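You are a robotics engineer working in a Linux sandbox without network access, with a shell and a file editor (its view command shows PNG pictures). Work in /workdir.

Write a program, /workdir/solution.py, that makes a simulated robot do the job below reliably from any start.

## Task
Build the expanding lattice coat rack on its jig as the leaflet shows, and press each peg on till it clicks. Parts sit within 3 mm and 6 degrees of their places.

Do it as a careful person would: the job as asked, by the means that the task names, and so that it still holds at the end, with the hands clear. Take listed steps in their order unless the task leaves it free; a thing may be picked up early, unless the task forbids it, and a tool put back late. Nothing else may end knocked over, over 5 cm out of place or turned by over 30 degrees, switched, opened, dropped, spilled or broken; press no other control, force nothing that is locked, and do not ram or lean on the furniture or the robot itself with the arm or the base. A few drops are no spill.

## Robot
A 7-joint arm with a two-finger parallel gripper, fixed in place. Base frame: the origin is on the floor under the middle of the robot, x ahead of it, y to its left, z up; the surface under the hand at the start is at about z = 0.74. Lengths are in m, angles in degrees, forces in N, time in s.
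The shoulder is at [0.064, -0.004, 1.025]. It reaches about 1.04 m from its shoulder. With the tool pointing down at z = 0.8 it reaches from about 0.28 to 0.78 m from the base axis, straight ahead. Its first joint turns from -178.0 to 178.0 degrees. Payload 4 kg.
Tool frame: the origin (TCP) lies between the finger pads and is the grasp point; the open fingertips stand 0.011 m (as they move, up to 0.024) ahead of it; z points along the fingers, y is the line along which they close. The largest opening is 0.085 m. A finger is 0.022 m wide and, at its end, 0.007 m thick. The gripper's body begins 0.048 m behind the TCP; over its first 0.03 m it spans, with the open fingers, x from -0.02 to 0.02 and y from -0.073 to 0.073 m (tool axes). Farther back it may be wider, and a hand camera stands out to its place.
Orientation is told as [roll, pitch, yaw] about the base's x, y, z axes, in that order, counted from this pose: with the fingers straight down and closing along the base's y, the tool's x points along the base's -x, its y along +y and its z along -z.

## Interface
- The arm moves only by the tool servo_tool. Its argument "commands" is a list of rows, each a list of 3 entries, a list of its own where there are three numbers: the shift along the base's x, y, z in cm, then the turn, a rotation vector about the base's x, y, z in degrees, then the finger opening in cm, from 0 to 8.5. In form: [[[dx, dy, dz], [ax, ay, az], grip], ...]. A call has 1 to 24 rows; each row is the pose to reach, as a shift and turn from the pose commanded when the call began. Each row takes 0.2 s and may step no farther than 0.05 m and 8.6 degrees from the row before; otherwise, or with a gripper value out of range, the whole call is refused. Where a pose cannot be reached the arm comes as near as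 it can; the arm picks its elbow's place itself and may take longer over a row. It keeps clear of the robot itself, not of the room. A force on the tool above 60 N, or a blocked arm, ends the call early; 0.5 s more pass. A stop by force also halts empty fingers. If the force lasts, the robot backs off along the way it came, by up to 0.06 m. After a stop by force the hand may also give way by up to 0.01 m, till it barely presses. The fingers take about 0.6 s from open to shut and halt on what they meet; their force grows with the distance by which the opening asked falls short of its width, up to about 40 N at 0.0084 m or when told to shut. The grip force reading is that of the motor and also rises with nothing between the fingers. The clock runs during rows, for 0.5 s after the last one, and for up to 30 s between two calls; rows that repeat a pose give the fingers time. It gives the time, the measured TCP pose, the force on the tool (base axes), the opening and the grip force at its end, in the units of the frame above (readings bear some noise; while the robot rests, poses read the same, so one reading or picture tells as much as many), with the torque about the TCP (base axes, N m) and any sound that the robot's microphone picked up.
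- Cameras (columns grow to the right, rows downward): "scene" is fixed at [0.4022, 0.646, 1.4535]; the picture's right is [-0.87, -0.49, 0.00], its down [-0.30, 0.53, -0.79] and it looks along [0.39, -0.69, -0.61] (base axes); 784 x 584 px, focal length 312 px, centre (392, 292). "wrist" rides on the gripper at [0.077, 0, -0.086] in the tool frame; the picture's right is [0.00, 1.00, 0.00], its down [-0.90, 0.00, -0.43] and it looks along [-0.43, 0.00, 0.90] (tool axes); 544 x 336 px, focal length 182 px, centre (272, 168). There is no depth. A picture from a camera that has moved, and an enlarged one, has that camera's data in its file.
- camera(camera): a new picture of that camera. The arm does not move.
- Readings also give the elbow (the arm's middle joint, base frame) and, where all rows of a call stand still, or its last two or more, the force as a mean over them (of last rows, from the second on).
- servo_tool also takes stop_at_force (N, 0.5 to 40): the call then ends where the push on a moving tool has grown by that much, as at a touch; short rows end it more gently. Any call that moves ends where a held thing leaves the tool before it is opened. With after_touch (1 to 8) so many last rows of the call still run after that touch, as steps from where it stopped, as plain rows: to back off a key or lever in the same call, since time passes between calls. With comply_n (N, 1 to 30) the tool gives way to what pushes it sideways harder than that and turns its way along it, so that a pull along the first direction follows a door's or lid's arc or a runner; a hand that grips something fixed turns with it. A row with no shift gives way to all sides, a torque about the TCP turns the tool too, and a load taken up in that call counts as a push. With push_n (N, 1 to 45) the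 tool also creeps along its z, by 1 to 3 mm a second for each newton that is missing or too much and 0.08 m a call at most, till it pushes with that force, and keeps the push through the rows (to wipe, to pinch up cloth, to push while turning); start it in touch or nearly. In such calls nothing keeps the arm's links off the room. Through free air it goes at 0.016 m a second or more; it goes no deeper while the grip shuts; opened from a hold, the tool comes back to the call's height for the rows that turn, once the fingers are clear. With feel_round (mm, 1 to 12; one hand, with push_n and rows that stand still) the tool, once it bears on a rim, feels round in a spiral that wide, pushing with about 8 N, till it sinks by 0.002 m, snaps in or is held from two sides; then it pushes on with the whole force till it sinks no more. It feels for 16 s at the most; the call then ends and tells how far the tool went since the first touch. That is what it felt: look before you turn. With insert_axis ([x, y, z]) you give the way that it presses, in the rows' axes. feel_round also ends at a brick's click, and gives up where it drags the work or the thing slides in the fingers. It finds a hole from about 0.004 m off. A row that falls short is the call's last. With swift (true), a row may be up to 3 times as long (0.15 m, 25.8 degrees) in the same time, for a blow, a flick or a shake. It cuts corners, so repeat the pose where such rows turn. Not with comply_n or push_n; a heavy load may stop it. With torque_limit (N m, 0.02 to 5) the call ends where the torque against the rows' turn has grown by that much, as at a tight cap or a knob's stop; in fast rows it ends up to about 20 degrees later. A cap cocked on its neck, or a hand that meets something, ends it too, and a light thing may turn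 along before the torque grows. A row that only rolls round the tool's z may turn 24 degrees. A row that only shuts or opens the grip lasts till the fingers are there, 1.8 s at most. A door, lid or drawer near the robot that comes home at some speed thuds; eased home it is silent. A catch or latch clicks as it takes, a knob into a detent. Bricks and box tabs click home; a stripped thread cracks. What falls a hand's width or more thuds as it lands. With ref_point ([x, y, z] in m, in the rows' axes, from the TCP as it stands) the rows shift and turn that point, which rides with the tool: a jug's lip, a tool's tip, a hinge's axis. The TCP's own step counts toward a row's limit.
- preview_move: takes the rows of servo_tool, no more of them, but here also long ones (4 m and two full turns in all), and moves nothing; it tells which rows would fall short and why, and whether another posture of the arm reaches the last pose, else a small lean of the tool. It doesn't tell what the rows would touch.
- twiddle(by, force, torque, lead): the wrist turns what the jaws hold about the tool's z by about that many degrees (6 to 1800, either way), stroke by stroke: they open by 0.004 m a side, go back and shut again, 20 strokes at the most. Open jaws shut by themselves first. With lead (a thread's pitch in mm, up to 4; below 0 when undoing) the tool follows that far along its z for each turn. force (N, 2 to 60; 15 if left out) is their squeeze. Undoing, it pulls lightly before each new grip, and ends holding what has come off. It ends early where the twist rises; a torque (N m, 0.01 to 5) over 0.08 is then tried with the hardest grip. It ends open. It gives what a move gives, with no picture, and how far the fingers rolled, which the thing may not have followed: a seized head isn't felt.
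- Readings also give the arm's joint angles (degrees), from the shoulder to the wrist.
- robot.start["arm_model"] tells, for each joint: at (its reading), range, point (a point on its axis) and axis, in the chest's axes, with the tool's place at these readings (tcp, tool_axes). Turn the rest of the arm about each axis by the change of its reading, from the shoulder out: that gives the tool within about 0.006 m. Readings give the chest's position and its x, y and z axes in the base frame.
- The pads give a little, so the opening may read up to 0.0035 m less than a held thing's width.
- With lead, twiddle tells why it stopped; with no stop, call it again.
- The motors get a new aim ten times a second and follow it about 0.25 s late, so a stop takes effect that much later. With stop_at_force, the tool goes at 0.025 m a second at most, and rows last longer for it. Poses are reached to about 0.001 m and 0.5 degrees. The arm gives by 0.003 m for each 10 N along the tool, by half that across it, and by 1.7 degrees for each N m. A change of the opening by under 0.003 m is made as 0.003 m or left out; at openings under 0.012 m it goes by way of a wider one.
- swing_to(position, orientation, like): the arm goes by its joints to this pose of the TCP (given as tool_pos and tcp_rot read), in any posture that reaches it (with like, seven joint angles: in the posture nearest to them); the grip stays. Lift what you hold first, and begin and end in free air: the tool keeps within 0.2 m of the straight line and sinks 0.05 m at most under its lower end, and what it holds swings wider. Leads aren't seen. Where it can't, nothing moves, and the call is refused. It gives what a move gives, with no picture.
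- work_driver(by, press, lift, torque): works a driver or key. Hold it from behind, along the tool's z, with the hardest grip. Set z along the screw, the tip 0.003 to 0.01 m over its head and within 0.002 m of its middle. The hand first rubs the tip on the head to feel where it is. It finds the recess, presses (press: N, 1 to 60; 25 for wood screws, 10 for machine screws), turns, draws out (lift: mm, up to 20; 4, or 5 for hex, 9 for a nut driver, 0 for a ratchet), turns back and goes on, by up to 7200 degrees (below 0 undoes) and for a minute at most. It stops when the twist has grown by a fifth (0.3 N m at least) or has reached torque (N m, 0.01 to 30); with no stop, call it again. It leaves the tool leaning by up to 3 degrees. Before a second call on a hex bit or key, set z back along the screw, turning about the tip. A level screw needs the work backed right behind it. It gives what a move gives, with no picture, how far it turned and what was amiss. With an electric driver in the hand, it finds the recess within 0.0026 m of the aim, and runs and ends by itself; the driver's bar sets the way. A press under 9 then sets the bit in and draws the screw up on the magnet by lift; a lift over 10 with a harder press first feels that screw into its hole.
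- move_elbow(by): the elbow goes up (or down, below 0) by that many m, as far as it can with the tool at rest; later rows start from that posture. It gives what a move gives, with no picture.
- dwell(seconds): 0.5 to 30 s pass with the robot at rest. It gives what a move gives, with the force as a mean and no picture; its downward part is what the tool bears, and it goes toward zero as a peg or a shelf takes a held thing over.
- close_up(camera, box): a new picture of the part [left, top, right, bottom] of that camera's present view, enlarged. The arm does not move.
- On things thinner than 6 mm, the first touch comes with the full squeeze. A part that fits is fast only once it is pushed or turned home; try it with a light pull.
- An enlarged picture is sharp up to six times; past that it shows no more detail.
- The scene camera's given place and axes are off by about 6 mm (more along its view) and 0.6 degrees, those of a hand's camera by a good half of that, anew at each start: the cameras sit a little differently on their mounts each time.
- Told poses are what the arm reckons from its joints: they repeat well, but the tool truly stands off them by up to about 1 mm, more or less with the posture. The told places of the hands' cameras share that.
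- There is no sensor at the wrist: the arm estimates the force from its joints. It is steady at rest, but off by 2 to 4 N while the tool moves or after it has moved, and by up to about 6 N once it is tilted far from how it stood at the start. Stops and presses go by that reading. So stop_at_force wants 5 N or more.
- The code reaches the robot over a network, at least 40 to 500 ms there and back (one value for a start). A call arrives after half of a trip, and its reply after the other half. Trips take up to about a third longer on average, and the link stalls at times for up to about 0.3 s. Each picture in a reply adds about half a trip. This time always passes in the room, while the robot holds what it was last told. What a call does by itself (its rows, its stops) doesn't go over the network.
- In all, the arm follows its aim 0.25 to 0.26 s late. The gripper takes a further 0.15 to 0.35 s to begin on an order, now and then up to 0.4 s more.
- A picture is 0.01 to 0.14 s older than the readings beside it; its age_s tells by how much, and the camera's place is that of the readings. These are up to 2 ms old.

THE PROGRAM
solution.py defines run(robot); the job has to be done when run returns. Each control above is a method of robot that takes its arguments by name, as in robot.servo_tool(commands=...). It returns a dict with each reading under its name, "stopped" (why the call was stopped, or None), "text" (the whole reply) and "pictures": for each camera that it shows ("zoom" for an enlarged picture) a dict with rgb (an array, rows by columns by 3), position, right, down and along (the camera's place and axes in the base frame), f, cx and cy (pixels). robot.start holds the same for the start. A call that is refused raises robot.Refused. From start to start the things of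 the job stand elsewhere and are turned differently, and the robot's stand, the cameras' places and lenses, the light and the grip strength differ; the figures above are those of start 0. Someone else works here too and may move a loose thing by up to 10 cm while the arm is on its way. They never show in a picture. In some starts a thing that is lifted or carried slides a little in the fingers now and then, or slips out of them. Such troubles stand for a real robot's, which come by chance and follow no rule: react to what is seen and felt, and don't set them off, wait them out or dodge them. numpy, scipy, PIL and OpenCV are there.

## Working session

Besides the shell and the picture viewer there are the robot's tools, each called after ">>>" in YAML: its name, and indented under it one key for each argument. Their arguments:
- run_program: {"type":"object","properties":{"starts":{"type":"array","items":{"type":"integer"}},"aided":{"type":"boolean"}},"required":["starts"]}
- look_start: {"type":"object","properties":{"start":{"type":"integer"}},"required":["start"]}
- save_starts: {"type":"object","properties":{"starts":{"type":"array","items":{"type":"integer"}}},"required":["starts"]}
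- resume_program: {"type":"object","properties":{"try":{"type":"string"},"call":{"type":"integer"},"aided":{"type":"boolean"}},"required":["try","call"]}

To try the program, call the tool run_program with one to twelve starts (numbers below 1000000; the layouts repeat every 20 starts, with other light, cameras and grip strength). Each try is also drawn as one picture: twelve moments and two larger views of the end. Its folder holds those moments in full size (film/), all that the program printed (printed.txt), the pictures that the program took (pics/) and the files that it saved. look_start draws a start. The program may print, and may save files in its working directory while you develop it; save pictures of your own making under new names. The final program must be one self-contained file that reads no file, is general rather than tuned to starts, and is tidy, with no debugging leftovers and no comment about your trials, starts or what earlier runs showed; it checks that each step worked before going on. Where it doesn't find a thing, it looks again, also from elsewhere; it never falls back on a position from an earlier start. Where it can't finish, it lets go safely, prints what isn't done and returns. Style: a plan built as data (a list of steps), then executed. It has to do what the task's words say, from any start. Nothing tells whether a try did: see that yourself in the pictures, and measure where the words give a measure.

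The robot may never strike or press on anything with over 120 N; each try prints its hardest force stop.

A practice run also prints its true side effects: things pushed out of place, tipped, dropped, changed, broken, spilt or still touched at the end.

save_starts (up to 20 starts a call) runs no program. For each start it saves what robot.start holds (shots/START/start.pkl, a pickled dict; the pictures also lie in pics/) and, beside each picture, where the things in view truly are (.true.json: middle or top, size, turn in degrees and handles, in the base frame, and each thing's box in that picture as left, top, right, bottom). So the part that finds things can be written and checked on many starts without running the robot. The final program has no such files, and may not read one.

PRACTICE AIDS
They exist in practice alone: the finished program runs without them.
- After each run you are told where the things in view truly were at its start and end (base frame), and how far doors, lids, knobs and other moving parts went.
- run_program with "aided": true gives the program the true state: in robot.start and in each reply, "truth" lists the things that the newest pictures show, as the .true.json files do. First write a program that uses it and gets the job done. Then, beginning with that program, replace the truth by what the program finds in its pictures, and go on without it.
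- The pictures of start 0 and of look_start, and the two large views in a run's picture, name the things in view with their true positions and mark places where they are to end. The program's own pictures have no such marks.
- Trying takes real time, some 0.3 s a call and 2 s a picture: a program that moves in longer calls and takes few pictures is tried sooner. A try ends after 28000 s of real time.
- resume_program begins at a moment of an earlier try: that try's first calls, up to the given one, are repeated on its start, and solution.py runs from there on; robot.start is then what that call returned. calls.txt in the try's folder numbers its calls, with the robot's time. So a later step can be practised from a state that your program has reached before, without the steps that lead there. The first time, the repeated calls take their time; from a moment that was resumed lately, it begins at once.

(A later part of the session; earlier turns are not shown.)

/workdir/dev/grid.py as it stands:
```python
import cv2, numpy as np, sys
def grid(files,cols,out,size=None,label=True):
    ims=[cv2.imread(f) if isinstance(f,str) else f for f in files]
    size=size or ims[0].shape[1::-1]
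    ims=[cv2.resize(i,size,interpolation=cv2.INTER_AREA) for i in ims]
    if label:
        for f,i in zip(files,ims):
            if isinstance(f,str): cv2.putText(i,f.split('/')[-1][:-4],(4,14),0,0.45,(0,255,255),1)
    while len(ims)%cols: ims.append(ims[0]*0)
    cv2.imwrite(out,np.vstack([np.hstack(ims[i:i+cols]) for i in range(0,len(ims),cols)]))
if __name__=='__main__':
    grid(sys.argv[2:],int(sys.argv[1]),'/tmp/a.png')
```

```bash
cd /workdir && cat src/40_finding.py src/50_arm.py src/60_grasps.py
```

```text
# ---------------------------------------------------------------- finding the jig

def find_jig(view, z):
    """The jig's rough pose: seven dark spots in the lattice's pattern. None if they aren't seen."""
    plan = Plan(view, z)
    light = np.log(plan.rgb[..., 1] + 6)
    darker = cv2.filter2D(light, -1, plan.disc(16 * MM, 11 * MM)) - cv2.filter2D(light, -1, plan.disc(7 * MM))
    spots = plan.spot(plan.peaks(darker, 0.25, 15 * MM, most=120))
    if len(spots) < len(SOCKETS):
        return None
    tree, pattern = cKDTree(spots), np.array(list(SOCKETS.values()))
    best, least = None, 3 * MM
    for a, b in combinations(spots, 2):
        scale = span(b - a) / (4 * STEP)
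        if abs(scale - 1) < 0.06:
            yaw = (heading(b - a) % np.pi) - np.pi / 2
            pose = frame((a + b) / 2, spin(yaw * EZ))
            miss = tree.query(carry(pose, pattern * scale))[0].max()
            if miss < least:
                best, least = frame(view.eye + (pose[:3, 3] - view.eye) / scale, pose[:3, :3]), miss
    return best


def calibrate(views, jig, fix):
    """Finds the jig's pose and the camera's true seat together, from the sockets in many views."""
    rim, tangents = SOCKET.outline(None)
    for reach in (5, 3, 2):
        sightings = []
        for view in views:
            view.place(fix)
            for centre in SOCKETS.values():
                points = carry(jig, centre + rim)
                if not view.sees(points).all():
                    continue
                found = fit([view], SOCKET, jig @ frame(centre), (5, 5, 0.01, 0.01, 0.01, 0.01), reach * MM)
                if found.support > 0.8:
                    pixels, normals = view.edge_pixels(carry(found.pose, rim), tangents @ jig[:3, :3].T)
                    offsets, _ = view.seek_edges(pixels, normals, 2)
                    sightings.append((view, centre + rim, pixels + normals * offsets[:, None], normals))
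        if len(sightings) < 2 * len(views):
            return None

        def misses(x, sightings=sightings, jig=jig, fix=fix):
            seat, pose = nudged(fix, x[:6]), nudged(jig, x[6:])
            errors = [seat[:3, 3] / (8 * MM), turn_between(np.eye(4), seat) / DEG]
            for view, points, pixels, normals in sightings:
                view.place(seat)
                errors.append(((view.project(carry(pose, points)) - pixels) * normals).sum(1))
            return np.concatenate(errors)

        solved = least_squares(misses, np.zeros(12), loss="soft_l1", f_scale=0.3, x_scale=1e-3)
        fix, jig = nudged(fix, solved.x[:6]), nudged(jig, solved.x[6:])
    return (jig, fix) if np.median(np.abs(solved.fun)) < 0.5 else None


def find_leaflet(view, jig):
    """Points all over the leaflet that stands behind the jig: paper inside its rim, none outside. Or None."""
    paper = cv2.blur(np.float32(materials(view.rgb)["paper"]), (2, 2))
    half, slope = LEAFLET_WIDTH / 2, spin(LEAFLET_LEAN * EY)

    def rim(inset):
        foot = [(0, y, inset) for y in np.linspace(-half, half, 21)[1:-1]]
        sides = [(0, side * (half - inset), z) for side in (1, -1) for z in np.linspace(0.01, 0.12, 8)]
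        return np.array(foot + sides) @ slope.T

    pose = jig @ frame((2 * JIG_HALF[0], 0, -JIG_THICKNESS))
    for inset, ranges in ((12 * MM, ((120, 6), (150, 10), (30, 2))), (5 * MM, ((8, 2), (12, 2), (2, 0.5)))):
        poses = around(pose, pose, *ranges[:2], None, None, None, ranges[2])
        scores = np.zeros(len(poses))
        for chunk in np.array_split(np.arange(len(poses)), 10):
            inside, outside = (rim(way) @ poses[chunk, :3, :3].transpose(0, 2, 1) + poses[chunk, None, :3, 3]
                               for way in (inset, -inset))
            scores[chunk] = (sample(paper, view.project(inside)) - sample(paper, view.project(outside))).mean(1)
        pose = poses[scores.argmax()]
    dbg('leaflet', show(pose), scores.max())
    if scores.max() < 0.5:
        return None
    face = np.mgrid[0:0:1j, -half:half:45j, 0:LEAFLET_SLANT:31j].reshape(3, -1).T @ slope.T
    return carry(pose, np.vstack([face] + [face[np.abs(face[:, 1]) > 0.9 * half] * [1, 1, low] for low in (0.3, 0.6)]))


# ---------------------------------------------------------------- finding the parts

Sighting = namedtuple("Sighting", "part score")


def stencil(shape, pose, cell):
    """Filters for a shape's edges, its inside and the spots just past its ends, seen from above."""
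    half = int((shape.half.max() + 12 * MM) / cell)
    points, tangents = shape.outline(carry(inverse(pose), EZ), 1 * MM)
    cells = np.round(carry(pose, points)[:, :2] / cell).astype(int) + half
    edges = np.zeros((2 * half + 1, 2 * half + 1, 2), np.float32)
    np.add.at(edges, tuple(cells.T), doubled(unit((tangents @ pose[:3, :3].T)[:, :2]) * [1, -1]) / len(points))
    grid = np.moveaxis(np.indices(edges.shape[:2]) - half, 0, -1) * cell
    grid = np.dstack([grid, np.zeros(grid.shape[:2])])
    inside = shape.holds(carry(inverse(pose), grid))
    tip = (shape.half.max() + 8 * MM) * length_of(Part(shape, pose))
    past = (span(grid - tip) < 3.5 * MM) | (span(grid + tip) < 3.5 * MM)
    return edges, inside / inside.sum(), 2 * past / max(past.sum(), 1)


def spot_parts(view, shape, standing, level, known=()):
    """Where a view seems to show parts of a shape that stand or lie on about that level."""
    is_slat = isinstance(shape, Slat)
    if standing:
        height = {PIN: 4.9 * MM, PEG: 51 * MM}[shape]
        poses = [frame(-height * EZ)]
    else:
        height = 8 * MM
        yaws = np.arange(-90, 90, 2.5) if is_slat else np.arange(0, 360, 10)
        poses = [laid(shape, np.zeros(3), yaw) for yaw in yaws * DEG]
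    plan = Plan(view, level + height, cell=1.5 * MM if is_slat else 0.8 * MM)
    fresh = (plan.valid & ~plan.covered(known, 1.5 * MM)).astype(np.float32)
    field = edge_field(plan.rgb, 1.2) * fresh[..., None]
    tint = materials(plan.rgb)[shape.material] * fresh

    def through(image, kernel):
        return cv2.filter2D(image, -1, kernel, borderType=cv2.BORDER_CONSTANT)

    scores = []
    for pose in poses:
        edges, inside, past = stencil(shape, pose, plan.cell)
        agreement = through(field[..., 0], edges[..., 0]) + through(field[..., 1], edges[..., 1])
        share = through(tint, inside)
        if is_slat:
            share -= 0.8 * through(tint + ~plan.valid, past)
        scores.append(np.maximum(agreement, 0) * np.sqrt(np.maximum(share, 0.3 * standing)))
    best, which = np.max(scores, 0), np.argmax(scores, 0)
    return [Sighting(Part(shape, shifted(poses[which[tuple(top)]], plan.spot(top))), best[tuple(top)])
            for top in plan.peaks(best, 0.12, 12 * MM, most=16)]


def attitudes(part):
    """Lists of the pitches and rolls that a part may have, the likelier lists first."""
    if isinstance(part.shape, Slat):
        return [[(0, 0), (6, 0), (-6, 0), (0, 30), (0, -30)],
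                list(product((0, 6, -6, 12, -12, 20, -20, 28, -28), (0, 25, -25, 50, -50, 90)))]
    if upright(part):
        return [[(90, 0)]]
    return [[(0, 0), (-8, 0)], [(pitch, 0) for pitch in range(-60, 70, 12)]]


def pin_down(views, part, depth, others=()):
    """The exact pose of a part that the last view shows about there, give or take depth along its ray."""
    shape, middle = part.shape, middle_of(part)
    yaw = 0.0 if upright(part) else heading(length_of(part))
    ray = unit(views[-1].eye - middle)
    aside = unit(np.cross(ray, compass(yaw)))
    pivot = frame(middle, np.stack([np.cross(aside, ray), aside, ray], 1))
    is_slat = isinstance(shape, Slat)
    turn = None if upright(part) else (1.5, 1.5) if is_slat else (6, 6)
    slack = (3, 3, 3, 10, 5, 2) if is_slat else (3, 3, 3, 0.1, 0.1, 0.01) if upright(part) else (3, 3, 3, 5, 5, 0.01)
    best = Fit(part.pose, 0.0)
    for tier in attitudes(part):
        rated = []
        for pitch, roll in tier:
            poses = around(laid(shape, middle, yaw, pitch * DEG, roll * DEG), pivot,
                           (4.5, 1.5), (3, 1), (depth / MM, 2), None, None, turn)
            scores = rate(views, shape, poses, 0.6 * MM, others)
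            rated.append((scores.max(), poses[scores.argmax()]))
        for _, pose in sorted(rated, key=lambda pair: -pair[0])[:4]:
            found = fit(views, shape, pose, slack, others=others)
            found = fit(views, shape, found.pose, slack, 1 * MM, others)
            best = max(best, found, key=lambda one: one.support)
        if best.support > 0.85:
            break
    return best


# ---------------------------------------------------------------- the arm

class Trouble(Exception):
    """A step didn't go as it should."""


class Arm:
    """Moves the hand to poses in the base frame, and takes pictures with its camera."""
    LEVEL = np.diag([-1.0, 1.0, -1.0])

    def __init__(self, robot):
        self.robot = robot
        self.opening = WIDE_OPEN
        self.clicks = 0
        self.fix, self.gains = np.eye(4), np.ones(3)
        self.lens = robot.start["pictures"]["wrist"]
        self.note(robot.start)
        self.aim = self.pose

    def note(self, reply):
        axes = Rotation.from_euler("xyz", reply["tcp_rot"], degrees=True).as_matrix()
        self.pose = frame(reply["tool_pos"], axes @ self.LEVEL)
        self.width, self.force = reply["width"], np.array(reply["force"])
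        self.clicks += any(sound in str(reply.get("heard")) for sound in ("snap", "click"))
        return reply

    def swing(self, pose, like):
        angles = Rotation.from_matrix(pose[:3, :3] @ self.LEVEL).as_euler("xyz", degrees=True)
        self.note(self.robot.swing_to(position=pose[:3, 3].tolist(), orientation=angles.tolist(), like=like))
        self.aim = self.pose

    def send(self, poses, **options):
        """Runs one row for each pose; tells whether a force that was to stop them did."""
        rows = [[((pose - self.aim)[:3, 3] * 100).tolist(), (turn_between(self.aim, pose) / DEG).tolist(),
                 float(self.opening * 100)] for pose in poses]
        reply = self.note(self.robot.servo_tool(commands=rows, **options))
        stopped = reply["stopped"]
        self.aim = self.pose if stopped else poses[-1]
        if stopped and ("stop_at_force" not in options or "left the tool" in stopped):
            raise Trouble(f"the arm stopped: {stopped}")
        return bool(stopped)

    def go(self, pose, pace=40 * MM, rest=0):
        """Goes straight to a pose through free air, and rests there for some rows."""
        poses = between(self.aim, pose, pace) + [pose] * rest
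        for first in range(0, len(poses), 20):
            self.send(poses[first:first + 20])
        if rest and span((self.pose - pose)[:3, 3]) > 0.7 * MM:
            self.aim = self.pose

    def feel(self, pose, force, pace=5 * MM):
        """Goes toward a pose till it meets a force, and tells whether it did."""
        return self.send(between(self.aim, pose, pace)[:24], stop_at_force=force)

    def grip(self, opening):
        self.opening = opening
        self.send([self.aim] * 2)

    def balance(self, view, points):
        """Sets the colour gains so that the jig's top, at these points, has its known tint."""
        tint = np.median(sample(view.rgb, view.project(points[view.sees(points)])[None])[0], axis=0)
        self.gains = self.gains * JIG_TINT * tint[1] / tint

    def look(self, points=None):
        """A picture of the wrist camera, enlarged to show just these points if any are given."""
        if points is None:
            return View(self.robot.camera(camera="wrist")["pictures"]["wrist"], self.fix, self.gains, self.pose, self.width)
        lens = self.lens
        extent = np.array(lens["rgb"].shape[1::-1])
        local = carry(inverse(self.pose @ MOUNT @ self.fix), points)
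        pixels = lens["f"] * local[:, :2] / np.maximum(local[:, 2:], 0.02) + [lens["cx"], lens["cy"]]
        pixels = np.clip(pixels, 0, extent)
        half = extent * np.clip((np.ptp(pixels, axis=0) / extent).max(), 1 / 6, 1) / 2
        if half[0] > 0.46 * extent[0]:
            return self.look()
        middle = np.clip((pixels.min(0) + pixels.max(0)) / 2, half, extent - half)
        reply = self.robot.close_up(camera="wrist", box=np.r_[middle - half, middle + half].tolist())
        return View(reply["pictures"]["zoom"], self.fix, self.gains, self.pose, self.width)


def vantage(point, distance, aside=0.0):
    """A hand pose from which the camera looks down on a point, clear of the fingers."""
    for pitch in np.arange(5, 50, 5) * DEG:
        pose = hand_pose((0, 0, 0), pitch=pitch)
        ray = pose[:3, :3] @ spin(-6.5 * DEG * EY) @ EZ
        pose = shifted(pose, point + aside * EY - distance * ray - carry(pose, MOUNT[:3, 3]))
        if within_reach(pose, 5 * MM):
            break
    return pose


def bearing_down(hand, depth):
    """The aim at which the hand bears down where it is; under load the arm gives upward and outward."""
    return shifted(hand, -depth * (EZ + 0.36 * unit(hand[:3, 3] * [1, 1, 0])))


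# ---------------------------------------------------------------- grasps and room for the hand

Grasp = namedtuple("Grasp", "pose width held")
CAMERA_AND_WRIST = np.array([[(20, -25, -125), (105, 25, -72)], [(-48, -48, -330), (48, 48, -140)]]) * MM
CORNERS = np.array(list(product((0, 1), repeat=3)))


def hand_body(opening, load=None):
    """Boxes round the whole hand and round what it holds, in the tool's frame."""
    boxes = [hand_boxes(opening), CAMERA_AND_WRIST]
    if load:
        skin = carry(load.pose, load.shape.skin())
        boxes.append([[skin.min(0), skin.max(0)]])
    return np.concatenate(boxes)


def lowest(pose, boxes):
    return carry(pose, boxes[:, CORNERS, np.arange(3)])[..., 2].min()


def room(pose, boxes, points, floor):
    """The least distance from boxes that ride with a pose to some points and to the floor."""
    bottom = lowest(pose, boxes)
    local = carry(inverse(pose), points[points[:, 2] > bottom - 15 * MM])
    gaps = [span(np.maximum(np.maximum(low - local, local - high), 0)).min(initial=1) for low, high in boxes]
    return min(bottom - floor, *gaps)


def skins(parts):
    return np.vstack([np.empty((0, 3))] + [carry(part.pose, part.shape.skin()) for part in parts])


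def low_obstacles(view, part, table):
    """Points on top of the rails, holders and other slats that a view shows round a part."""
    plan = Plan(view, table + RAIL_HEIGHT, cell=1.5 * MM)
    free = plan.valid & ~plan.covered([part], 2.5 * MM)
    masks = {name: cv2.morphologyEx((mask & free).astype(np.uint8), cv2.MORPH_OPEN, np.ones((3, 3)))
             for name, mask in materials(plan.rgb).items()}
    holders = cv2.morphologyEx(masks["wood"], cv2.MORPH_OPEN, np.ones((13, 13)))
    tops = ((masks["wood"], RAIL_HEIGHT), (holders, HOLDER_HEIGHT), (masks["slat"], 2 * RAIL_HEIGHT))
    return np.vstack([plan.points[mask > 0] + (height - RAIL_HEIGHT) * EZ for mask, height in tops])


def pinch(base, pitch, depth, width):
    """The hand pose that takes the base's origin between its pads, their lowest corner depth under it."""
    lean = abs(np.sin(pitch))
    across = min(2 * PAD_HALF, depth / max(lean, 1e-6))
    touch = np.array([np.sign(pitch) * (across / 2 - PAD_HALF), 0,
                      tip_ahead(width) - (depth - across / 2 * lean) / np.cos(pitch)])
    return base @ hand_pose((0, 0, 0), pitch=pitch) @ frame(-touch)


def yaw_of(hand):
    return heading(np.cross(EZ, hand[:3, 1]))


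def slat_grasps(part):
    slat = part.shape
    for flip in (0, np.pi):
        pose = part.pose @ frame(axes=spin(flip * EZ))
        along = pose[:3, 0]
        left = unit(np.cross(EZ, along))
        axes = np.stack([along, left, np.cross(along, left)], 1)
        lean = np.arctan2(pose[:3, 1] @ axes[:, 2], pose[:3, 1] @ left)
        if 2.5 * DEG < abs(lean) < 10 * DEG:
            axes, lean = pose[:3, :3], 0.0
        sin, cos = abs(np.sin(lean)), abs(np.cos(lean))
        wide, thick = slat.WIDTH / 2, slat.THICKNESS / 2
        width = 2 * (wide * cos + thick * sin)
        depth = min(abs(wide * sin - thick * cos) + 4 * MM, wide * sin + thick * cos - 1.5 * MM)
        offsets = np.arange(0, slat.straight - 3 * MM, 6 * MM)
        for offset, pitch in product(np.r_[offsets, -offsets[1:]], np.arange(0, 41, 5) * DEG):
            hand = pinch(frame(pose[:3, 3] + offset * along, axes), pitch, depth, width)
            cost = abs(offset) / (30 * MM) + pitch / (15 * DEG) + abs(heading(along)) / (180 * DEG)
            yield cost, Grasp(hand, width, Part(slat, inverse(hand) @ pose))


def turned_grasps(part, steep):
    shape, axis = part.shape, length_of(part)
    if upright(part):
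        yaws, pitches = np.arange(-90, 91, 15) * DEG, np.arange(0, 31, 5)
        grips = {PIN: [(30, 9)], PEG: [(50.5, 10)]}[shape]
    else:
        yaws = heading(axis) + np.array([0, np.pi])
        pitches = (0, 15, -15, 30, -25, 40) + ((50, 55) if steep else ())
        grips = {PIN: [(25, 4.6), (20, 4.6), (31, 3.6), (3, 6), (3, 3)],
                 PEG: [(50.5, 9), (9, 8), (50.5, 4), (9, 4)]}[shape]
    for yaw, pitch, (rank, (height, depth)) in product(yaws, pitches, enumerate(grips)):
        width = 2 * shape.radius_at(height * MM)
        hand = pinch(frame(carry(part.pose, height * MM * EZ), spin(yaw * EZ)), pitch * DEG, depth * MM, width)
        forward = unit(np.cross(-hand[:3, 1], axis))
        pose = frame(part.pose[:3, 3], np.stack([forward, np.cross(axis, forward), axis], 1))
        cost = rank + abs(pitch) / 15 + abs(yaw_of(hand)) / (60 * DEG)
        yield cost, Grasp(hand, width, Part(shape, inverse(hand) @ pose))


def grasps(part, steep):
    """The ways to take a part that the arm reaches, the best first; steep allows a strongly leaning hand."""
    ranked = slat_grasps(part) if isinstance(part.shape, Slat) else turned_grasps(part, steep)
    return [grasp for _, grasp in sorted(ranked, key=lambda pair: pair[0]) if workable(grasp.pose)]


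def workable(hand):
    """Whether the arm can take this pose and lift the hand from it."""
    return abs(yaw_of(hand)) < 112 * DEG and within_reach(hand) and within_reach(shifted(hand, 75 * MM * EZ))
```

```bash
cd /workdir && cat src/70_job.py
```

```text
# ---------------------------------------------------------------- the plan

# A step fits a part over these sockets, or presses it home there. The part's origin ends at the height
# seat over the jig's top, and meets its mate at the height entry.
Step = namedtuple("Step", "action shape sockets seat entry")
PIN_TIP = PIN.length - SOCKET.DEPTH
SNAP_TRAVEL = 6.5 * MM


def pin_step(socket):
    return Step("fit", PIN, (socket,), -SOCKET.DEPTH, 0.0)


def slat_step(layer, *sockets):
    shape = LONG if len(sockets) == 3 else SHORT
    return Step("fit", shape, sockets, (layer + 0.5) * Slat.THICKNESS, PIN_TIP + Slat.THICKNESS / 2)


def peg_steps(socket):
    press = Step("press", PEG, (socket,), 2 * Slat.THICKNESS, PIN_TIP)
    return press._replace(action="fit", seat=press.seat + SNAP_TRAVEL), press


RIGHT_TO_LEFT = ("right", "far right", "near right", "middle", "far left", "near left", "left")
PLAN = [
    *map(pin_step, RIGHT_TO_LEFT),
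    slat_step(0, "near left", "middle", "far right"),
    slat_step(0, "left", "far left"),
    slat_step(0, "near right", "right"),
    slat_step(1, "near right", "middle", "far left"),
    slat_step(1, "near left", "left"),
    slat_step(1, "right", "far right"),
    *chain(*map(peg_steps, RIGHT_TO_LEFT)),
]
KIT = Counter(step.shape for step in PLAN if step.action == "fit")


def describe(step):
    return f"{step.action} the {step.shape.name} at {' - '.join(step.sockets)}"


# Where the hand first looks for the jig, and the hand's poses about the jig for calibrating the camera:
# (x, height) in mm, (yaw, pitch, roll) in degrees.
TABLE_GUESS = 0.74
LOOKOUTS = ((0.6, 0.0), (0.6, 0.25), (0.6, -0.25), (0.45, 0.0), (0.72, 0.0))
ELBOW_UP = [0, 25, 0, 90, 0, 65, 0]
CALIBRATION = ((0, 140, 0, 0, 0), (0, 100, -45, 0, 0), (0, 100, -90, 0, 0), (0, 110, 0, 0, -20),
               (0, 110, 0, 20, 0), (0, 110, 0, 0, 20), (0, 100, 90, 0, 0), (0, 100, 45, 0, 0),
               (-40, 100, 0, -12, 0))
# Points about the jig's middle over which the camera looks for parts, and spots to put a part down.
STATIONS = ((0, 0.28), (0, -0.32), (0.12, -0.32), (-0.12, -0.32), (0.22, -0.32), (0, 0), (-0.2, 0),
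            (-0.2, 0.3), (-0.26, -0.32), (0.14, 0), (0.17, 0.3), (-0.32, 0.15), (-0.32, -0.15))
SPARE_SPOTS = ((-0.2, 0), (-0.2, 0.12), (-0.2, -0.08), (-0.2, 0.24))
ATTEMPTS = 24
MOST_PRESS = 50.0


# ---------------------------------------------------------------- doing the job

class Builder:
    """Keeps track of the parts and carries out the plan's steps."""

    def __init__(self, robot):
        self.arm = Arm(robot)
        self.jig = self.table = self.jig_top = None
        self.leaflet = np.empty((0, 3))
        self.loose = []
        self.done = set()
        self.load = None

    # ---- what is where

    def set_jig(self, jig):
        self.jig, self.table = jig, jig[2, 3] - JIG_THICKNESS
        grid = np.mgrid[-1:1:67j, -1:1:113j, 0:0:1j].reshape(3, -1).T
        self.jig_top = carry(jig, grid * [*JIG_HALF, 0])

    def goal(self, step):
        sockets = np.array([SOCKETS[name] for name in step.sockets])
        yaw = heading(sockets[-1] - sockets[0])
        return self.jig @ frame(sockets.mean(0) + step.seat * EZ, spin(yaw * EZ))

    def fitted(self):
        """The parts on the jig, by their shapes and sockets."""
        return {(step.shape, step.sockets): Part(step.shape, self.goal(step)) for step in PLAN if step in self.done}

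    def known(self, but=None):
        return [part for part in (*self.loose, *self.fitted().values()) if part is not but]

    def obstacles(self, but=None):
        return np.vstack([self.jig_top, skins(self.known(but))])

    def missing(self, shape):
        return max(0, KIT[shape] - sum(part.shape is shape for part in self.known()))

    def forget(self, part):
        self.loose = [other for other in self.loose if other is not part]

    def level_at(self, point):
        """About how high the things lie at a point."""
        if (np.abs(carry(inverse(self.jig), point)[:2]) > JIG_HALF).any():
            return self.table + 7 * MM
        return self.jig[2, 3] + 10 * MM * any(isinstance(step.shape, Slat) for step in self.done)

    def spares_leaflet(self, hand, berth=9 * MM):
        return room(hand, hand_body(30 * MM, self.load), self.leaflet, -np.inf) > berth

    # ---- moving

    def travel(self, pose, rest=0):
        """Goes to a pose: up as far as needed, across, if need be round the leaflet, and down."""
        arm, points = self.arm, self.obstacles()
        boxes = hand_body(max(arm.width, arm.opening), self.load)
        berth = 5 * MM if self.spares_leaflet(arm.aim, 6 * MM) else -np.inf

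        def free(hand):
            return (within_reach(hand, -8 * MM) and room(hand, boxes, points, self.jig[2, 3]) > 9 * MM
                    and self.spares_leaflet(hand, berth))

        levels = min(arm.aim[2, 3], pose[2, 3]) + np.arange(0, 200, 5) * MM
        for level, farthest in product(levels, self.jig[0, 3] + np.array([np.inf, 0.06, 0.0])):
            start, end = (at_height(one, max(one[2, 3], level)) for one in (arm.aim, pose))
            corners = [start, *(shifted(one, (farthest - one[0, 3]) * EX) for one in (start, end)
                                if one[0, 3] > farthest), end]
            way = chain([end, start], *(between(a, b, 12 * MM) for a, b in zip(corners, corners[1:])))
            if all(map(free, way)):
                break
        else:
            raise Trouble("there is no free way for the hand")
        if start[2, 3] > arm.aim[2, 3]:
            arm.go(start, 15 * MM)
        pace = 30 * MM if self.load else 45 * MM
        for corner in corners[1:-1]:
            arm.go(corner, pace)
        if end[2, 3] > pose[2, 3]:
            arm.go(end, pace)
            pace = 15 * MM
        arm.go(pose, pace, rest)

    def go_over(self, point, distance, asides=(0.0,)):
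        """Takes the camera to where it looks down on a point."""
        for scale, aside in product((1, 1.3, 1.6, 2), asides):
            pose = vantage(point, scale * distance, scale * aside)
            if self.spares_leaflet(pose, 20 * MM):
                break
        self.travel(pose, rest=2)

    # ---- looking

    def find_the_jig(self):
        arm = self.arm
        arm.swing(hand_pose((0.52, 0, TABLE_GUESS + 0.26)), ELBOW_UP)
        for (x, y), rise in ((lookout, rise) for rise in (15, 45, -15) for lookout in LOOKOUTS):
            top = TABLE_GUESS + rise * MM
            arm.go(vantage(np.array([x, y, top]), 0.35), rest=2)
            jig = find_jig(arm.look(), top)
            if jig is None:
                continue
            views = []
            for ahead, height, *angles in CALIBRATION:
                arm.go(hand_pose(jig[:3, 3] + np.array([ahead, 0, height]) * MM, *np.multiply(angles, DEG)), rest=3)
                views.append(arm.look())
            solved = calibrate(views, jig, arm.fix)
            if solved:
                break
        else:
            raise Trouble("the jig wasn't found")
        jig, arm.fix = solved
        dbg('jig', show(jig), 'fix', show(arm.fix))
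        self.set_jig(frame(jig[:3, 3], spin(heading(jig[:3, 0]) * EZ)))
        arm.balance(views[0], self.jig_top)

    def find_the_leaflet(self):
        for aside in (0, 0.15, -0.15):
            self.travel(hand_pose(carry(self.jig, [0, aside, 0.2]), pitch=30 * DEG), rest=1)
            points = find_leaflet(self.arm.look(), self.jig)
            if points is not None:
                self.leaflet = points
                return

    def get_ready(self):
        self.find_the_jig()
        self.find_the_leaflet()
        self.survey()
        self.loose.sort(key=lambda part: span(middle_of(part) - self.jig[:3, 3]))

    def note_parts(self, view, shape, standing, level):
        """Adds the parts of a shape that a view shows and that aren't known yet."""
        for sighting in spot_parts(view, shape, standing, level, self.known()):
            if not self.missing(shape):
                return
            found = pin_down([view], sighting.part, 0.0 if standing else 12 * MM, self.known())
            part = Part(shape, found.pose)
            taken = any(span(middle_of(part) - middle_of(other)) < 14 * MM for other in self.loose)
            dbg('  spotted', shape.name, standing, show(found.pose), sighting.score, found.support, tinted(view, part, self.known()), taken)
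            if found.support > 0.7 and not taken and tinted(view, part, self.known()) > 0.4:
                self.loose.insert(0, part)

    def survey(self, near=None):
        """Looks over the table, first near a point if one is given, till no part is missing."""
        points = [carry(self.jig, [x, y, 0]) for x, y in STATIONS]
        if near is not None:
            points = [np.r_[near[:2], self.jig[2, 3]]] + sorted(points, key=lambda point: span(point - near))
        tile = np.array(list(product((-0.125, 0.125), (-0.2, 0.2), (0,))))
        for point in points:
            wanted = [shape for shape in KIT if self.missing(shape)]
            if not wanted:
                return
            self.arm.opening = WIDE_OPEN
            self.go_over(point, 0.34)
            level, views = self.level_at(point), {}
            for shape in wanted:
                small = isinstance(shape, Turned)
                if small not in views:
                    views[small] = self.arm.look(point + tile if small else None)
                for standing in (True, False) if small else (False,):
                    if self.missing(shape):
                        self.note_parts(views[small], shape, standing, level)

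    def locate(self, part):
        """Looks closely from two sides at a part that should be there; gives it and the low things round it."""
        shape, middle = part.shape, middle_of(part)
        distance = max(0.21, 2.3 * shape.half.max())
        self.go_over(middle, distance, np.copysign(0.45 * distance, -middle[1]) * np.array([1, -1]))
        views = [self.arm.look(bounds(part, 20 * MM))]
        self.go_over(middle, distance)
        views.append(self.arm.look(bounds(part, 30 * MM)))
        self.forget(part)
        others = [other for other in self.known() if span(middle_of(other) - middle) < 0.2]
        level = part.pose[2, 3] if upright(part) else self.level_at(middle)
        sightings = spot_parts(views[-1], shape, upright(part), level, others)
        for sighting in [one for one in sightings if span((middle_of(one.part) - middle)[:2]) < 30 * MM][:2]:
            found = pin_down(views, sighting.part, 24 * MM, others)
            part = Part(shape, found.pose)
            dbg('  located', shape.name, show(found.pose), sighting.score, found.support, tinted(views[-1], part, others))
            if found.support > 0.62 and tinted(views[-1], part, others) > 0.4:
                self.loose.insert(0, part)
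                return part, low_obstacles(views[-1], part, self.table)
        raise Trouble(f"the {shape.name} isn't where it was")

    def check_load(self, view):
        """Measures how the part sits in the fingers."""
        shape, pose = self.load.shape, view.hand @ self.load.pose
        pivot = frame(carry(view.hand, 15 * MM * EZ), view.hand[:3, :3])
        slack = (4, 2, 4, 5, 5, 2) if isinstance(shape, Slat) else (4, 1, 4, 0.5, 5, 0.01)
        others = list(self.fitted().values())
        best = fit([view], shape, pose, slack, others=others)
        dbg('  as held', show(inverse(pose) @ best.pose), best.support)
        if best.support < 0.88:
            rated = []
            for pitch in (0, 6, -6, 12, -12, 20, -20, 30, -30):
                tilted = nudged(pivot, np.r_[0, 0, 0, 0, pitch * DEG, 0]) @ inverse(pivot) @ pose
                poses = around(tilted, pivot, (15, 1), (1, 1), (12, 1.5), None, (3, 1.5))
                scores = rate([view], shape, poses, 0.4 * MM)
                rated.append((scores.max(), poses[scores.argmax()]))
            moved = [fit([view], shape, guess, slack, others=others)
                     for _, guess in sorted(rated, key=lambda pair: -pair[0])[:3]]
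            best = max(best, *moved, key=lambda one: one.support - 0.3 * span(turn_between(pose, one.pose)))
        dbg('  in hand', show(inverse(pose) @ best.pose), best.support, self.arm.width * 1000)
        if best.support < 0.6:
            raise Trouble(f"the {shape.name} can't be made out in the fingers")
        self.load = Part(shape, inverse(view.hand) @ best.pose)

    def in_place(self, step):
        """Whether a picture from here shows the step's part on its seat."""
        shape, goal = step.shape, self.goal(step)
        view = self.arm.look(bounds(Part(shape, goal), 6 * MM))
        others = [part for key, part in self.fitted().items() if key != (shape, step.sockets)]
        slack = (2, 2, 2, 2, 2, 1) if isinstance(shape, Slat) else (2, 2, 2, 3, 3, 0.01)
        perched = (step.action, shape) == ("fit", PEG)
        for rise in (0, 4 * MM, -SNAP_TRAVEL) if perched else (0,):
            seated = Part(shape, shifted(goal, rise * EZ))
            found = fit([view], *seated, slack, others=others, floor=self.jig[2, 3] - 1 * MM)
            part = Part(shape, found.pose)
            off = span(bounds(part, 0) - bounds(seated, 0)).max()
            dbg('  in place', describe(step), show(inverse(seated.pose) @ found.pose), found.support, off * 1000, tinted(view, part, others))
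            if found.support > 0.6 and off < (7 if perched else 4.5) * MM and tinted(view, part, others) > 0.4:
                return True
        return False

    def go_over_jig(self):
        self.arm.opening = WIDE_OPEN
        self.go_over(carry(self.jig, 0.05 * EX), 0.32)

    def inspect(self, latest):
        """Looks at each unfastened part on the jig, and at the seat of the latest step, to see what is done."""
        self.go_over_jig()
        covered = set()
        for step in reversed(PLAN):
            if step in self.done or (step is latest and step.action == "fit"):
                if step.action == "press" or covered.intersection(step.sockets) or self.in_place(step):
                    self.done.add(step)
                    covered.update(step.sockets)
                else:
                    self.done.discard(step)

    # ---- handling

    def spare_spot(self, but):
        """A free spot on the table in front of the jig."""
        others = skins(part for part in self.loose if part is not but)
        spots = [carry(self.jig, [x, y, -JIG_THICKNESS]) for x, y in SPARE_SPOTS]
        return max(spots, key=lambda spot: span(others - spot).min(initial=0.16))

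    def rest_poses(self, grasp, standing, spot):
        """The hand poses that put a held part down at a spot, standing or lying along the table's edge."""
        shape, held = grasp.held
        sides = np.copysign(90 * DEG, yaw_of(grasp.pose)) * np.array([1, -1])
        if standing:
            poses = [frame(spot, spin(yaw * EZ)) for yaw in sides]
        elif isinstance(shape, Slat):
            poses = [laid(shape, spot, yaw) for yaw in sides]
        else:
            poses = [laid(shape, spot, yaw, roll=roll) for yaw, roll in product(sides, (0, np.pi))]
        hands = []
        for pose in poses:
            hand = pose @ inverse(held)
            if isinstance(shape, Slat):
                roll = np.arcsin(hand[2, 1])
                hand = frame(hand[:3, 3], spin((np.clip(roll, -0.6, 0.6) - roll) * hand[:3, 0]) @ hand[:3, :3])
            if -hand[2, 2] > np.cos(46 * DEG) and workable(hand):
                hands.append(hand)
        return sorted(hands, key=lambda hand: abs(yaw_of(hand) - yaw_of(grasp.pose)))

    def seat_pose(self, grasp, step):
        """The pose in which the held part can be put on its seat, or None."""
        goal, points = self.goal(step), self.obstacles()
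        for yaw in (0,) if isinstance(step.shape, Slat) else (0, 20, -20, 45, -45):
            pose = goal @ frame(axes=spin(yaw * DEG * EZ))
            hand = pose @ inverse(grasp.held.pose)
            level = abs(hand[2, 1]) < np.sin(6 * DEG) and -15 * DEG < np.arcsin(hand[2, 0]) < 41 * DEG
            if (level and hand[2, 2] < 0 and workable(hand) and abs(yaw_of(hand) - yaw_of(grasp.pose)) < 165 * DEG
                    and room(hand, hand_body(grasp.width + 8 * MM), points, self.table) > 0.5 * MM
                    and self.spares_leaflet(hand)):
                return pose
        return None

    def choose_grasp(self, part, low, step):
        """A grasp with room for the hand, and the opening for it; best one that serves for the step itself."""
        points, spot = np.vstack([low, self.obstacles(but=part)]), self.spare_spot(part)
        points = points[span(points - middle_of(part)) < 0.3]
        ways = grasps(part, steep=span(middle_of(part) - spot) < 0.06)
        uses = [lambda grasp: self.seat_pose(grasp, step) is not None,
                lambda grasp: isinstance(part.shape, Turned) and self.rest_poses(grasp, True, spot),
                lambda grasp: self.rest_poses(grasp, False, spot)]
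        for gap, least in ((5 * MM, 0.9 * MM), (2.5 * MM, 0.5 * MM), (1.5 * MM, 0.05 * MM)):
            for use, grasp in product(uses, ways):
                widths = grasp.width + 2 * gap, grasp.width + 1 * MM
                if (all(room(grasp.pose, hand_body(width), points, self.table) > least for width in widths)
                        and self.spares_leaflet(grasp.pose) and use(grasp)):
                    return grasp, widths[0]
        self.forget(part)
        self.loose.append(part)
        raise Trouble(f"there is no room to grasp the {part.shape.name}")

    def pick_up(self, part, grasp, opening):
        arm = self.arm
        dbg('  grasp', show(grasp.pose), 'held', show(grasp.held.pose), opening * 1000)
        top = skins([part])[:, 2].max()
        rise = top + 12 * MM - lowest(grasp.pose, hand_boxes(opening))
        arm.opening = opening
        self.travel(shifted(grasp.pose, rise * EZ), rest=2)
        still = fit([arm.look(bounds(part, 5 * MM))], *part, (2, 2, 0.1, 0.1, 0.1, 0.1), others=self.known(but=part))
        dbg('  still', show(inverse(part.pose) @ still.pose), still.support)
        if still.support < 0.45:
            raise Trouble(f"the {part.shape.name} has moved")
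        arm.go(shifted(grasp.pose, 8 * MM * EZ), 10 * MM)
        if arm.feel(grasp.pose, 12) and arm.pose[2, 3] > grasp.pose[2, 3] + 2 * MM:
            raise Trouble(f"the fingers met something beside the {part.shape.name}")
        arm.grip(0)
        dbg('  gripped', arm.width * 1000, show(inverse(grasp.pose) @ arm.pose))
        if not -4.5 * MM < arm.width - grasp.width < 3 * MM:
            arm.grip(opening)
            raise Trouble(f"the {part.shape.name} isn't properly between the fingers")
        self.forget(part)
        self.load = Part(part.shape, inverse(arm.pose) @ grasp.pose @ grasp.held.pose)
        arm.go(shifted(arm.aim, 12 * MM * EZ), 5 * MM)

    def let_go(self, gap):
        """Opens the fingers and lifts them over the part; gives the part as it was left."""
        arm, part = self.arm, Part(self.load.shape, self.arm.pose @ self.load.pose)
        self.load = None
        arm.grip(min(arm.width + 2 * gap, WIDE_OPEN))
        rise = skins([part])[:, 2].max() + 15 * MM - lowest(arm.aim, hand_boxes(arm.opening))
        arm.go(shifted(arm.aim, rise * EZ), 10 * MM, rest=1)
        return part

    def put_down(self):
        """Puts the held part on a free spot, standing if it can, to be taken anew."""
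        arm, spot = self.arm, self.spare_spot(None)

        def touching():
            grasp = Grasp(arm.aim, arm.width, self.load)
            hands = self.rest_poses(grasp, True, spot) if isinstance(self.load.shape, Turned) else []
            hand = (hands + self.rest_poses(grasp, False, spot) + [hand_pose(spot)])[0]
            bottom = min(skins([Part(self.load.shape, hand @ self.load.pose)])[:, 2].min(),
                         lowest(hand, hand_body(arm.width)) - 0.5 * MM)
            return shifted(hand, (self.table + 0.5 * MM - bottom) * EZ)

        self.travel(shifted(touching(), 25 * MM * EZ), rest=2)
        try:
            self.check_load(arm.look(bounds(Part(self.load.shape, arm.pose @ self.load.pose), 12 * MM)))
        except Trouble as trouble:
            print(f"Putting it down by feel: {trouble}.")
        hand = touching()
        dbg('  put down', show(hand), show(hand @ self.load.pose))
        arm.go(shifted(hand, 15 * MM * EZ), 10 * MM)
        arm.feel(hand, 8)
        self.loose.insert(0, self.let_go(14 * MM))

    def line_up(self, step):
        """Holds the part over its seat and measures both; gives the seat as the camera finds it."""
        arm, shape = self.arm, step.shape
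        for _ in range(4):
            seat = self.seat_pose(Grasp(arm.aim, arm.width, self.load), step)
            if seat is None:
                raise Trouble(f"the {shape.name} sits too askew in the fingers")
            entry = shifted(seat, (step.entry - step.seat) * EZ)
            over = shifted(entry, 12 * MM * EZ - 20 * MM * compass(yaw_of(seat @ inverse(self.load.pose))))
            self.travel(over @ inverse(self.load.pose), rest=2)
            view = arm.look(np.vstack([bounds(Part(shape, over), 10 * MM), bounds(Part(SOCKET, entry), 8 * MM)]))
            self.check_load(view)
            load = Part(shape, view.hand @ self.load.pose)
            if span(bounds(load) - bounds(Part(shape, over))).max() < 4 * MM:
                break
        if isinstance(shape, Slat):
            return seat
        if shape is PIN:
            mate, floor = Part(SOCKET, shifted(seat, -step.seat * EZ)), -np.inf
        else:
            mate, floor = Part(PIN, shifted(seat, -(step.seat + SOCKET.DEPTH) * EZ)), seat[2, 3] - SNAP_TRAVEL + 3 * MM
        found = fit([view], *mate, (2, 2, 0.01, 0.01, 0.01, 0.01), others=[load], floor=floor)
        dbg('  mate', show(inverse(mate.pose) @ found.pose)[:2], found.support)
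        return shifted(seat, (found.pose - mate.pose)[:3, 3]) if found.support > 0.6 else seat

    def insert(self, step):
        """Lowers the held part onto its seat, twisting it where it catches on the rim."""
        arm = self.arm
        slack = 4 * MM if step.shape is PEG else 2 * MM
        for _ in range(3):
            seat = self.line_up(step)
            hand = seat @ inverse(self.load.pose)
            arm.go(shifted(hand, (step.entry - step.seat + 5 * MM) * EZ), 6 * MM)
            arm.feel(shifted(hand, -0.5 * MM * EZ), 14)
            dbg('  down', show(inverse(seat) @ arm.pose @ self.load.pose), arm.force)
            proud = arm.pose[2, 3] - hand[2, 3]
            if proud > 2 * MM and isinstance(step.shape, Turned):
                pressed = bearing_down(shifted(seat, proud * EZ), 4.5 * MM)
                arm.send([pressed @ frame(axes=spin(twist * DEG * EZ)) @ inverse(self.load.pose)
                          for twist in (0, 6, 12, 6, 0, -6, -12, -6, 0)])
                arm.feel(hand, 14)
                dbg('  twisted', show(inverse(seat) @ arm.pose @ self.load.pose), arm.force)
            if arm.pose[2, 3] < hand[2, 3] + slack:
                return
        raise Trouble(f"the {step.shape.name} doesn't go onto its seat")

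    # ---- the steps

    def fit(self, step):
        """Takes a part to the step's seat, or else to where it can be taken better."""
        if not any(part.shape is step.shape for part in self.loose):
            raise Trouble(f"no {step.shape.name} is in sight")
        part, low = self.locate(next(part for part in self.loose if part.shape is step.shape))
        grasp, opening = self.choose_grasp(part, low, step)
        self.pick_up(part, grasp, opening)
        if self.seat_pose(grasp, step) is None:
            self.put_down()
            return
        self.insert(step)
        self.let_go(4 * MM)
        if not self.in_place(step):
            raise Trouble(f"the {step.shape.name} isn't on its seat")
        self.done.add(step)

    def press(self, step):
        """Bears down on a peg with the shut fingers, harder and harder, till it clicks."""
        arm = self.arm
        home = hand_pose(carry(self.goal(step), (PEG.length + tip_ahead(0)) * EZ))
        clear = shifted(home, (SNAP_TRAVEL + 15 * MM) * EZ)
        arm.opening = 0
        self.travel(clear, rest=3)
        for depth in np.arange(0, 40, 4) * MM:
            if arm.clicks or arm.force[2] > MOST_PRESS:
                break
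            arm.go(bearing_down(shifted(home, SNAP_TRAVEL * EZ), depth), 4 * MM)
            dbg('  press', depth * 1000, (arm.pose - home)[:3, 3] * 1000, arm.force, arm.clicks)
        arm.go(clear, 8 * MM)
        if not arm.clicks:
            raise Trouble("the peg doesn't click")
        arm.clicks = 0
        self.done.add(step)

    def take_stock(self, step):
        """After trouble: empties the hand, and finds out anew what is where."""
        scene = self.arm.pose[:3, 3]
        if self.load and self.arm.width > 4 * MM:
            self.put_down()
        self.load = None
        self.inspect(step)
        self.survey(near=scene)

    def build(self):
        """Carries out the plan's first open step, again and again, and looks over the finished rack."""
        tries, upset = Counter(), False
        while len(self.done) < len(PLAN):
            step = next(step for step in PLAN if step not in self.done)
            tries[step] += 1
            if tries[step] > ATTEMPTS:
                raise Trouble(f"too many tries to {describe(step)}")
            dbg(describe(step), 'upset' * upset)
            try:
                (self.take_stock if upset else getattr(self, step.action))(step)
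                upset = False
            except (Trouble, self.arm.robot.Refused) as trouble:
                print(f"Trying to {describe(step)}: {trouble}.")
                upset = True
        self.go_over_jig()
        self.done -= {step for step in PLAN if step.action == "press" and not self.in_place(step)}

    def withdraw(self):
        """Puts down what the hand holds and takes it clear of the work."""
        arm = self.arm
        if self.load and arm.width > 4 * MM:
            self.put_down()
        self.load = None
        if self.jig is not None:
            self.go_over(carry(self.jig, -0.1 * EX), 0.36)


def run(robot):
    builder = Builder(robot)
    for stage in ((builder.get_ready, builder.build), (builder.withdraw,)):
        try:
            for act in stage:
                act()
        except (Trouble, robot.Refused) as trouble:
            print(f"Giving up: {trouble}.")
    undone = [describe(step) for step in PLAN if step not in builder.done]
    print(f"Not done: {'; '.join(undone)}." if undone else "The rack is built and every peg has clicked.")
```

```bash
cd /workdir && cat dev/build.py dev/ed.py dev/tail.py dev/lg.py dev/off.py; ls runs | tail -20; ls runs/014_start7; cat runs/014_start7/printed.txt | head -40
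```

```text
"""build.py final | dev [extra.py ...] | resume RUN CALL [extra.py ...]"""
import glob, sys, re, pickle
src=''.join(open(f).read() for f in sorted(glob.glob('/workdir/src/*.py')))
if sys.argv[1]=='final':
    src=re.sub(r'^ *dbg\(.*\n','',src,flags=re.M).rstrip()+'\n'
else:
    extra=sys.argv[2:]
    if sys.argv[1]=='resume':
        d=glob.glob(f'/workdir/runs/*{sys.argv[2]}*')[-1];n=int(sys.argv[3]);extra=sys.argv[4:]
        snaps=pickle.load(open(d+'/snap.pkl','rb'))
        if n not in snaps: sys.exit(f'snapshots at {list(snaps)}')
        q=[q for k,_,_,q in pickle.load(open(d+'/log.pkl','rb'))[1] if k<=n and 'tool_pos' in q]
        st=dict(snaps[n],n=n,reading={k:q[-1][k] for k in ('tool_pos','tcp_rot','width')} if q else {})
        src+=f'\nimport pickle as _p\n_STATE=_p.loads({pickle.dumps(st)!r})\n'
    src+=''.join(open(f).read() for f in extra)+open('/workdir/dev/tail.py').read()
compile(src,'solution.py','exec')
open('/workdir/solution.py','w').write(src)
def sub(path, old, new, count=1):
    path='/workdir/src/'+[f for f in __import__('os').listdir('/workdir/src') if f.startswith(str(path))][0]
    s=open(path).read(); assert old in s, (path, old); open(path,'w').write(s.replace(old,new,count))

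# ---- dev logging (not part of the final program)
import pickle as _pickle, time as _time
_LOG = []
class _Spy:
    def __init__(self, robot):
        self._r = robot; self.start = robot.start; self.Refused = robot.Refused; self.n = 0; self.truth = robot.start.get('truth'); self.t = 0
    def __getattr__(self, name):
        def call(**kw):
            r = getattr(self._r, name)(**kw); self.n += 1
            if r.get('truth'): self.truth = r['truth']
            self.last = r
            self.t = r.get('time_s', self.t)
            q = {k: v for k, v in r.items() if k != 'pictures'}
            q['pictures'] = {c: {k: (v if k != 'rgb' else cv2.imencode('.png', np.asarray(v))[1]) for k, v in p.items()} for c, p in r['pictures'].items()}
            _LOG.append((self.n, name, kw, q))
            extra = [l for l in r['text'].split('\n') if any(w in l for w in ('sound', 'heard', 'left the', 'fell short', 'falls short', 'blocked', 'above 60', 'reach'))]
            if extra: dbg('!!', ' | '.join(extra)[:200])
            return r
        return call
_SPY = None
import builtins as _b
_OUT = open('dbg.txt', 'w')
def dbg(*a):
    np.set_printoptions(precision=1, suppress=True, linewidth=200)
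    _b.print(f'[{_SPY.n} {_SPY.t:.0f}s]', *[round(float(x), 2) if isinstance(x, (float, np.floating)) else x for x in a], file=_OUT, flush=True)
def print(*a):
    dbg('##', *a); _b.print(f'[{_SPY.n}]', *[str(x)[:150] for x in a])
def show(pose):
    return np.r_[pose[:3, 3] * 1000, Rotation.from_matrix(pose[:3, :3]).as_euler('xyz', degrees=True)]
_SNAP = {}
_SH = {s.name: s for s in (PIN, PEG, LONG, SHORT)}
def _snap(b, name):
    a = b.arm
    _SNAP[_SPY.n] = dict(upset=name == 'take_stock', jig=b.jig, table=b.table, loose=[(p.shape.name, p.pose) for p in b.loose], fitted=[PLAN.index(s) for s in b.done], leaflet=b.leaflet, clicks=a.clicks,
        load=b.load and (b.load.shape.name, b.load.pose), fix=a.fix, gains=a.gains, aim=a.aim, opening=a.opening, lens={k: a.lens[k] for k in ('f', 'cx', 'cy')})
def _restore(b, d):
    a = b.arm
    b.set_jig(d['jig']); b.loose = [Part(_SH[n], p) for n, p in d['loose']]
    b.done = {PLAN[k] for k in d['fitted']}; b.leaflet = d.get('leaflet', b.leaflet); a.clicks = d.get('clicks', 0)
    b.load = d['load'] and Part(_SH[d['load'][0]], d['load'][1])
    a.fix, a.gains, a.aim, a.opening = d['fix'], d['gains'], d['aim'], d['opening']
def _wrap(name):
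    old = getattr(Builder, name)
    def new(self, *a, **k):
        _snap(self, name); return old(self, *a, **k)
    setattr(Builder, name, new)
for _n in ('fit', 'press', 'take_stock'): _wrap(_n)
if '_STATE' in globals():
    def _ready(self):
        _restore(self, _STATE)
        if _STATE.get('upset'): self.take_stock(next(step for step in PLAN if step not in self.done))
    Builder.get_ready = _ready
_run = run
def run(robot):
    global _SPY
    _SPY = _Spy(robot)
    if '_STATE' in globals():
        _SPY.n = _STATE['n']; _SPY.start = dict(robot.start, pictures={'wrist': dict(_STATE['lens'], rgb=np.zeros((336, 544, 3)))})
        if 'tool_pos' not in _SPY.start: _SPY.start.update(_STATE['reading'], force=[0, 0, 0])
    try:
        _run(_SPY)
    finally:
        _pickle.dump((robot.start, _LOG), open('log.pkl', 'wb')); _pickle.dump(_SNAP, open('snap.pkl', 'wb'))
import pickle, numpy as np, cv2, sys, glob
sys.path.insert(0,'/workdir/dev')
from grid import grid
def load(run):
    d=glob.glob(f'/workdir/runs/*{run}*')[-1]
    start,L=pickle.load(open(d+'/log.pkl','rb'))
    return start,L
def pic(q):
    p=dict(list(q['pictures'].values())[0]);p['rgb']=cv2.imdecode(p['rgb'],1);return p
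def sheet(run,ns,cols=3,size=(544,336),gamma=.8):
    start,L=load(run);ims=[]
    for n,name,kw,q in L:
        if n in ns and q['pictures']:
            im=(255*(pic(q)['rgb'][:,:,::-1]/255.)**gamma).astype('u1').copy();cv2.putText(im,str(n),(4,20),0,.7,(0,255,255),2);ims.append(im)
    grid(ims,cols,'/tmp/a.png',size=size)
def calls(run,a,b):
    start,L=load(run)
    for n,name,kw,q in L:
        if a<=n<=b:
            if 'tool_pos' in q: print(n,name,len(kw.get('commands',[])),{k:v for k,v in kw.items() if k!='commands'},np.round(np.array(kw['commands'][-1][0])*10,1) if 'commands' in kw else '',q['tool_pos'],q['tcp_rot'],q['force'],q['width'],q['gripper_force'],(q['stopped'] or '')[:60],q.get('sound',''))
            else: print(n,name)
if __name__=='__main__':
    if sys.argv[1]=='calls': calls(sys.argv[2],int(sys.argv[3]),int(sys.argv[4]))
    elif sys.argv[1]=='range': sheet(sys.argv[2],range(int(sys.argv[3]),int(sys.argv[4])+1),*([4,(408,252)] if len(sys.argv)>5 else []))
    else: sheet(sys.argv[2],[int(a) for a in sys.argv[3:]])
import sys, glob; sys.path.insert(0,'/workdir/dev')
import lg
from grid import grid
import numpy as np
np.set_printoptions(precision=2,suppress=True,linewidth=200)
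exec(''.join(open(f).read() for f in sorted(glob.glob('/workdir/src/*.py'))))
def dbg(*a): print(*[round(float(x),2) if isinstance(x,(float,np.floating)) else x for x in a])
def show(pose): return np.r_[pose[:3, 3] * 1000, Rotation.from_matrix(pose[:3, :3]).as_euler('xyz', degrees=True)]
def unshow(v): return frame(np.array(v[:3])*MM, Rotation.from_euler('xyz',v[3:],degrees=True).as_matrix())
def views_of(run,fix):
    start,L=lg.load(run);w=.085;out={};hand=np.eye(4)
    for n,name,kw,q in L:
        w=q.get('width',w)
        if 'tool_pos' in q: hand=frame(q['tool_pos'],Rotation.from_euler('xyz',q['tcp_rot'],degrees=True).as_matrix()@np.diag([-1.,1,-1]))
        if q['pictures']: out[n]=View(lg.pic(q),fix,np.ones(3),hand,w)
    return out
def draw(view,parts,gamma=.8,**kw):
    im=(255*(np.clip(view.rgb[:,:,::-1],0,255)/255.)**gamma).astype('u1').copy()
    for sh,pose in parts:
        P,t=visible_outline(view,sh,pose,**kw)
        for q in view.project(P): cv2.circle(im,tuple(((q-.5)*16).astype(int)),12,(0,255,0),-1,cv2.LINE_AA,4)
    return im

def state(run,n=None):
    import pickle
    S=pickle.load(open(glob.glob(f'/workdir/runs/*{run}*')[-1]+'/snap.pkl','rb'));k=max([k for k in S if n is None or k<=n] or [min(S)]);return S[k]
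003_start9
004_start0
005_start4
006_start9
007_start0
008_start0
009_start16
009_start2
009_start39
009_start7
010_start1
011_start1
012_start3
013_start3
014_start0
014_start1
014_start2
014_start5
014_start7
014_start9
calls.txt
dbg.txt
film
film.png
log.pkl
pics
printed.txt
snap.pkl
solution.py
[64] Trying to fit the pin at right: the arm stopped: stopped in row 8: the held thing left the tool; the commanded pose is now the measured one.
solution.py:1369: UserWarning: Gimbal lock detected. Setting third angle to zero since it is not possible to uniquely determine all angles.
  self.put_down()
[134] Trying to fit the pin at right: the pin isn't where it was.
[168] Trying to fit the pin at right: the pin isn't where it was.
[202] Trying to fit the pin at right: the pin isn't where it was.
[236] Trying to fit the pin at right: the pin isn't where it was.
[270] Trying to fit the pin at right: the pin isn't where it was.
[304] Trying to fit the pin at right: the pin isn't where it was.
[338] Trying to fit the pin at right: the pin isn't where it was.
[372] Trying to fit the pin at right: the pin isn't where it was.
[406] Trying to fit the pin at right: the pin isn't where it was.
[440] Trying to fit the pin at right: the pin isn't where it was.
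[470] Giving up: too many tries to fit the pin at right.
[471] Not done: fit the pin at right; fit the pin at far right; fit the pin at near right; fit the pin at middle; fit the pin at far left; fit the pin at ne
```

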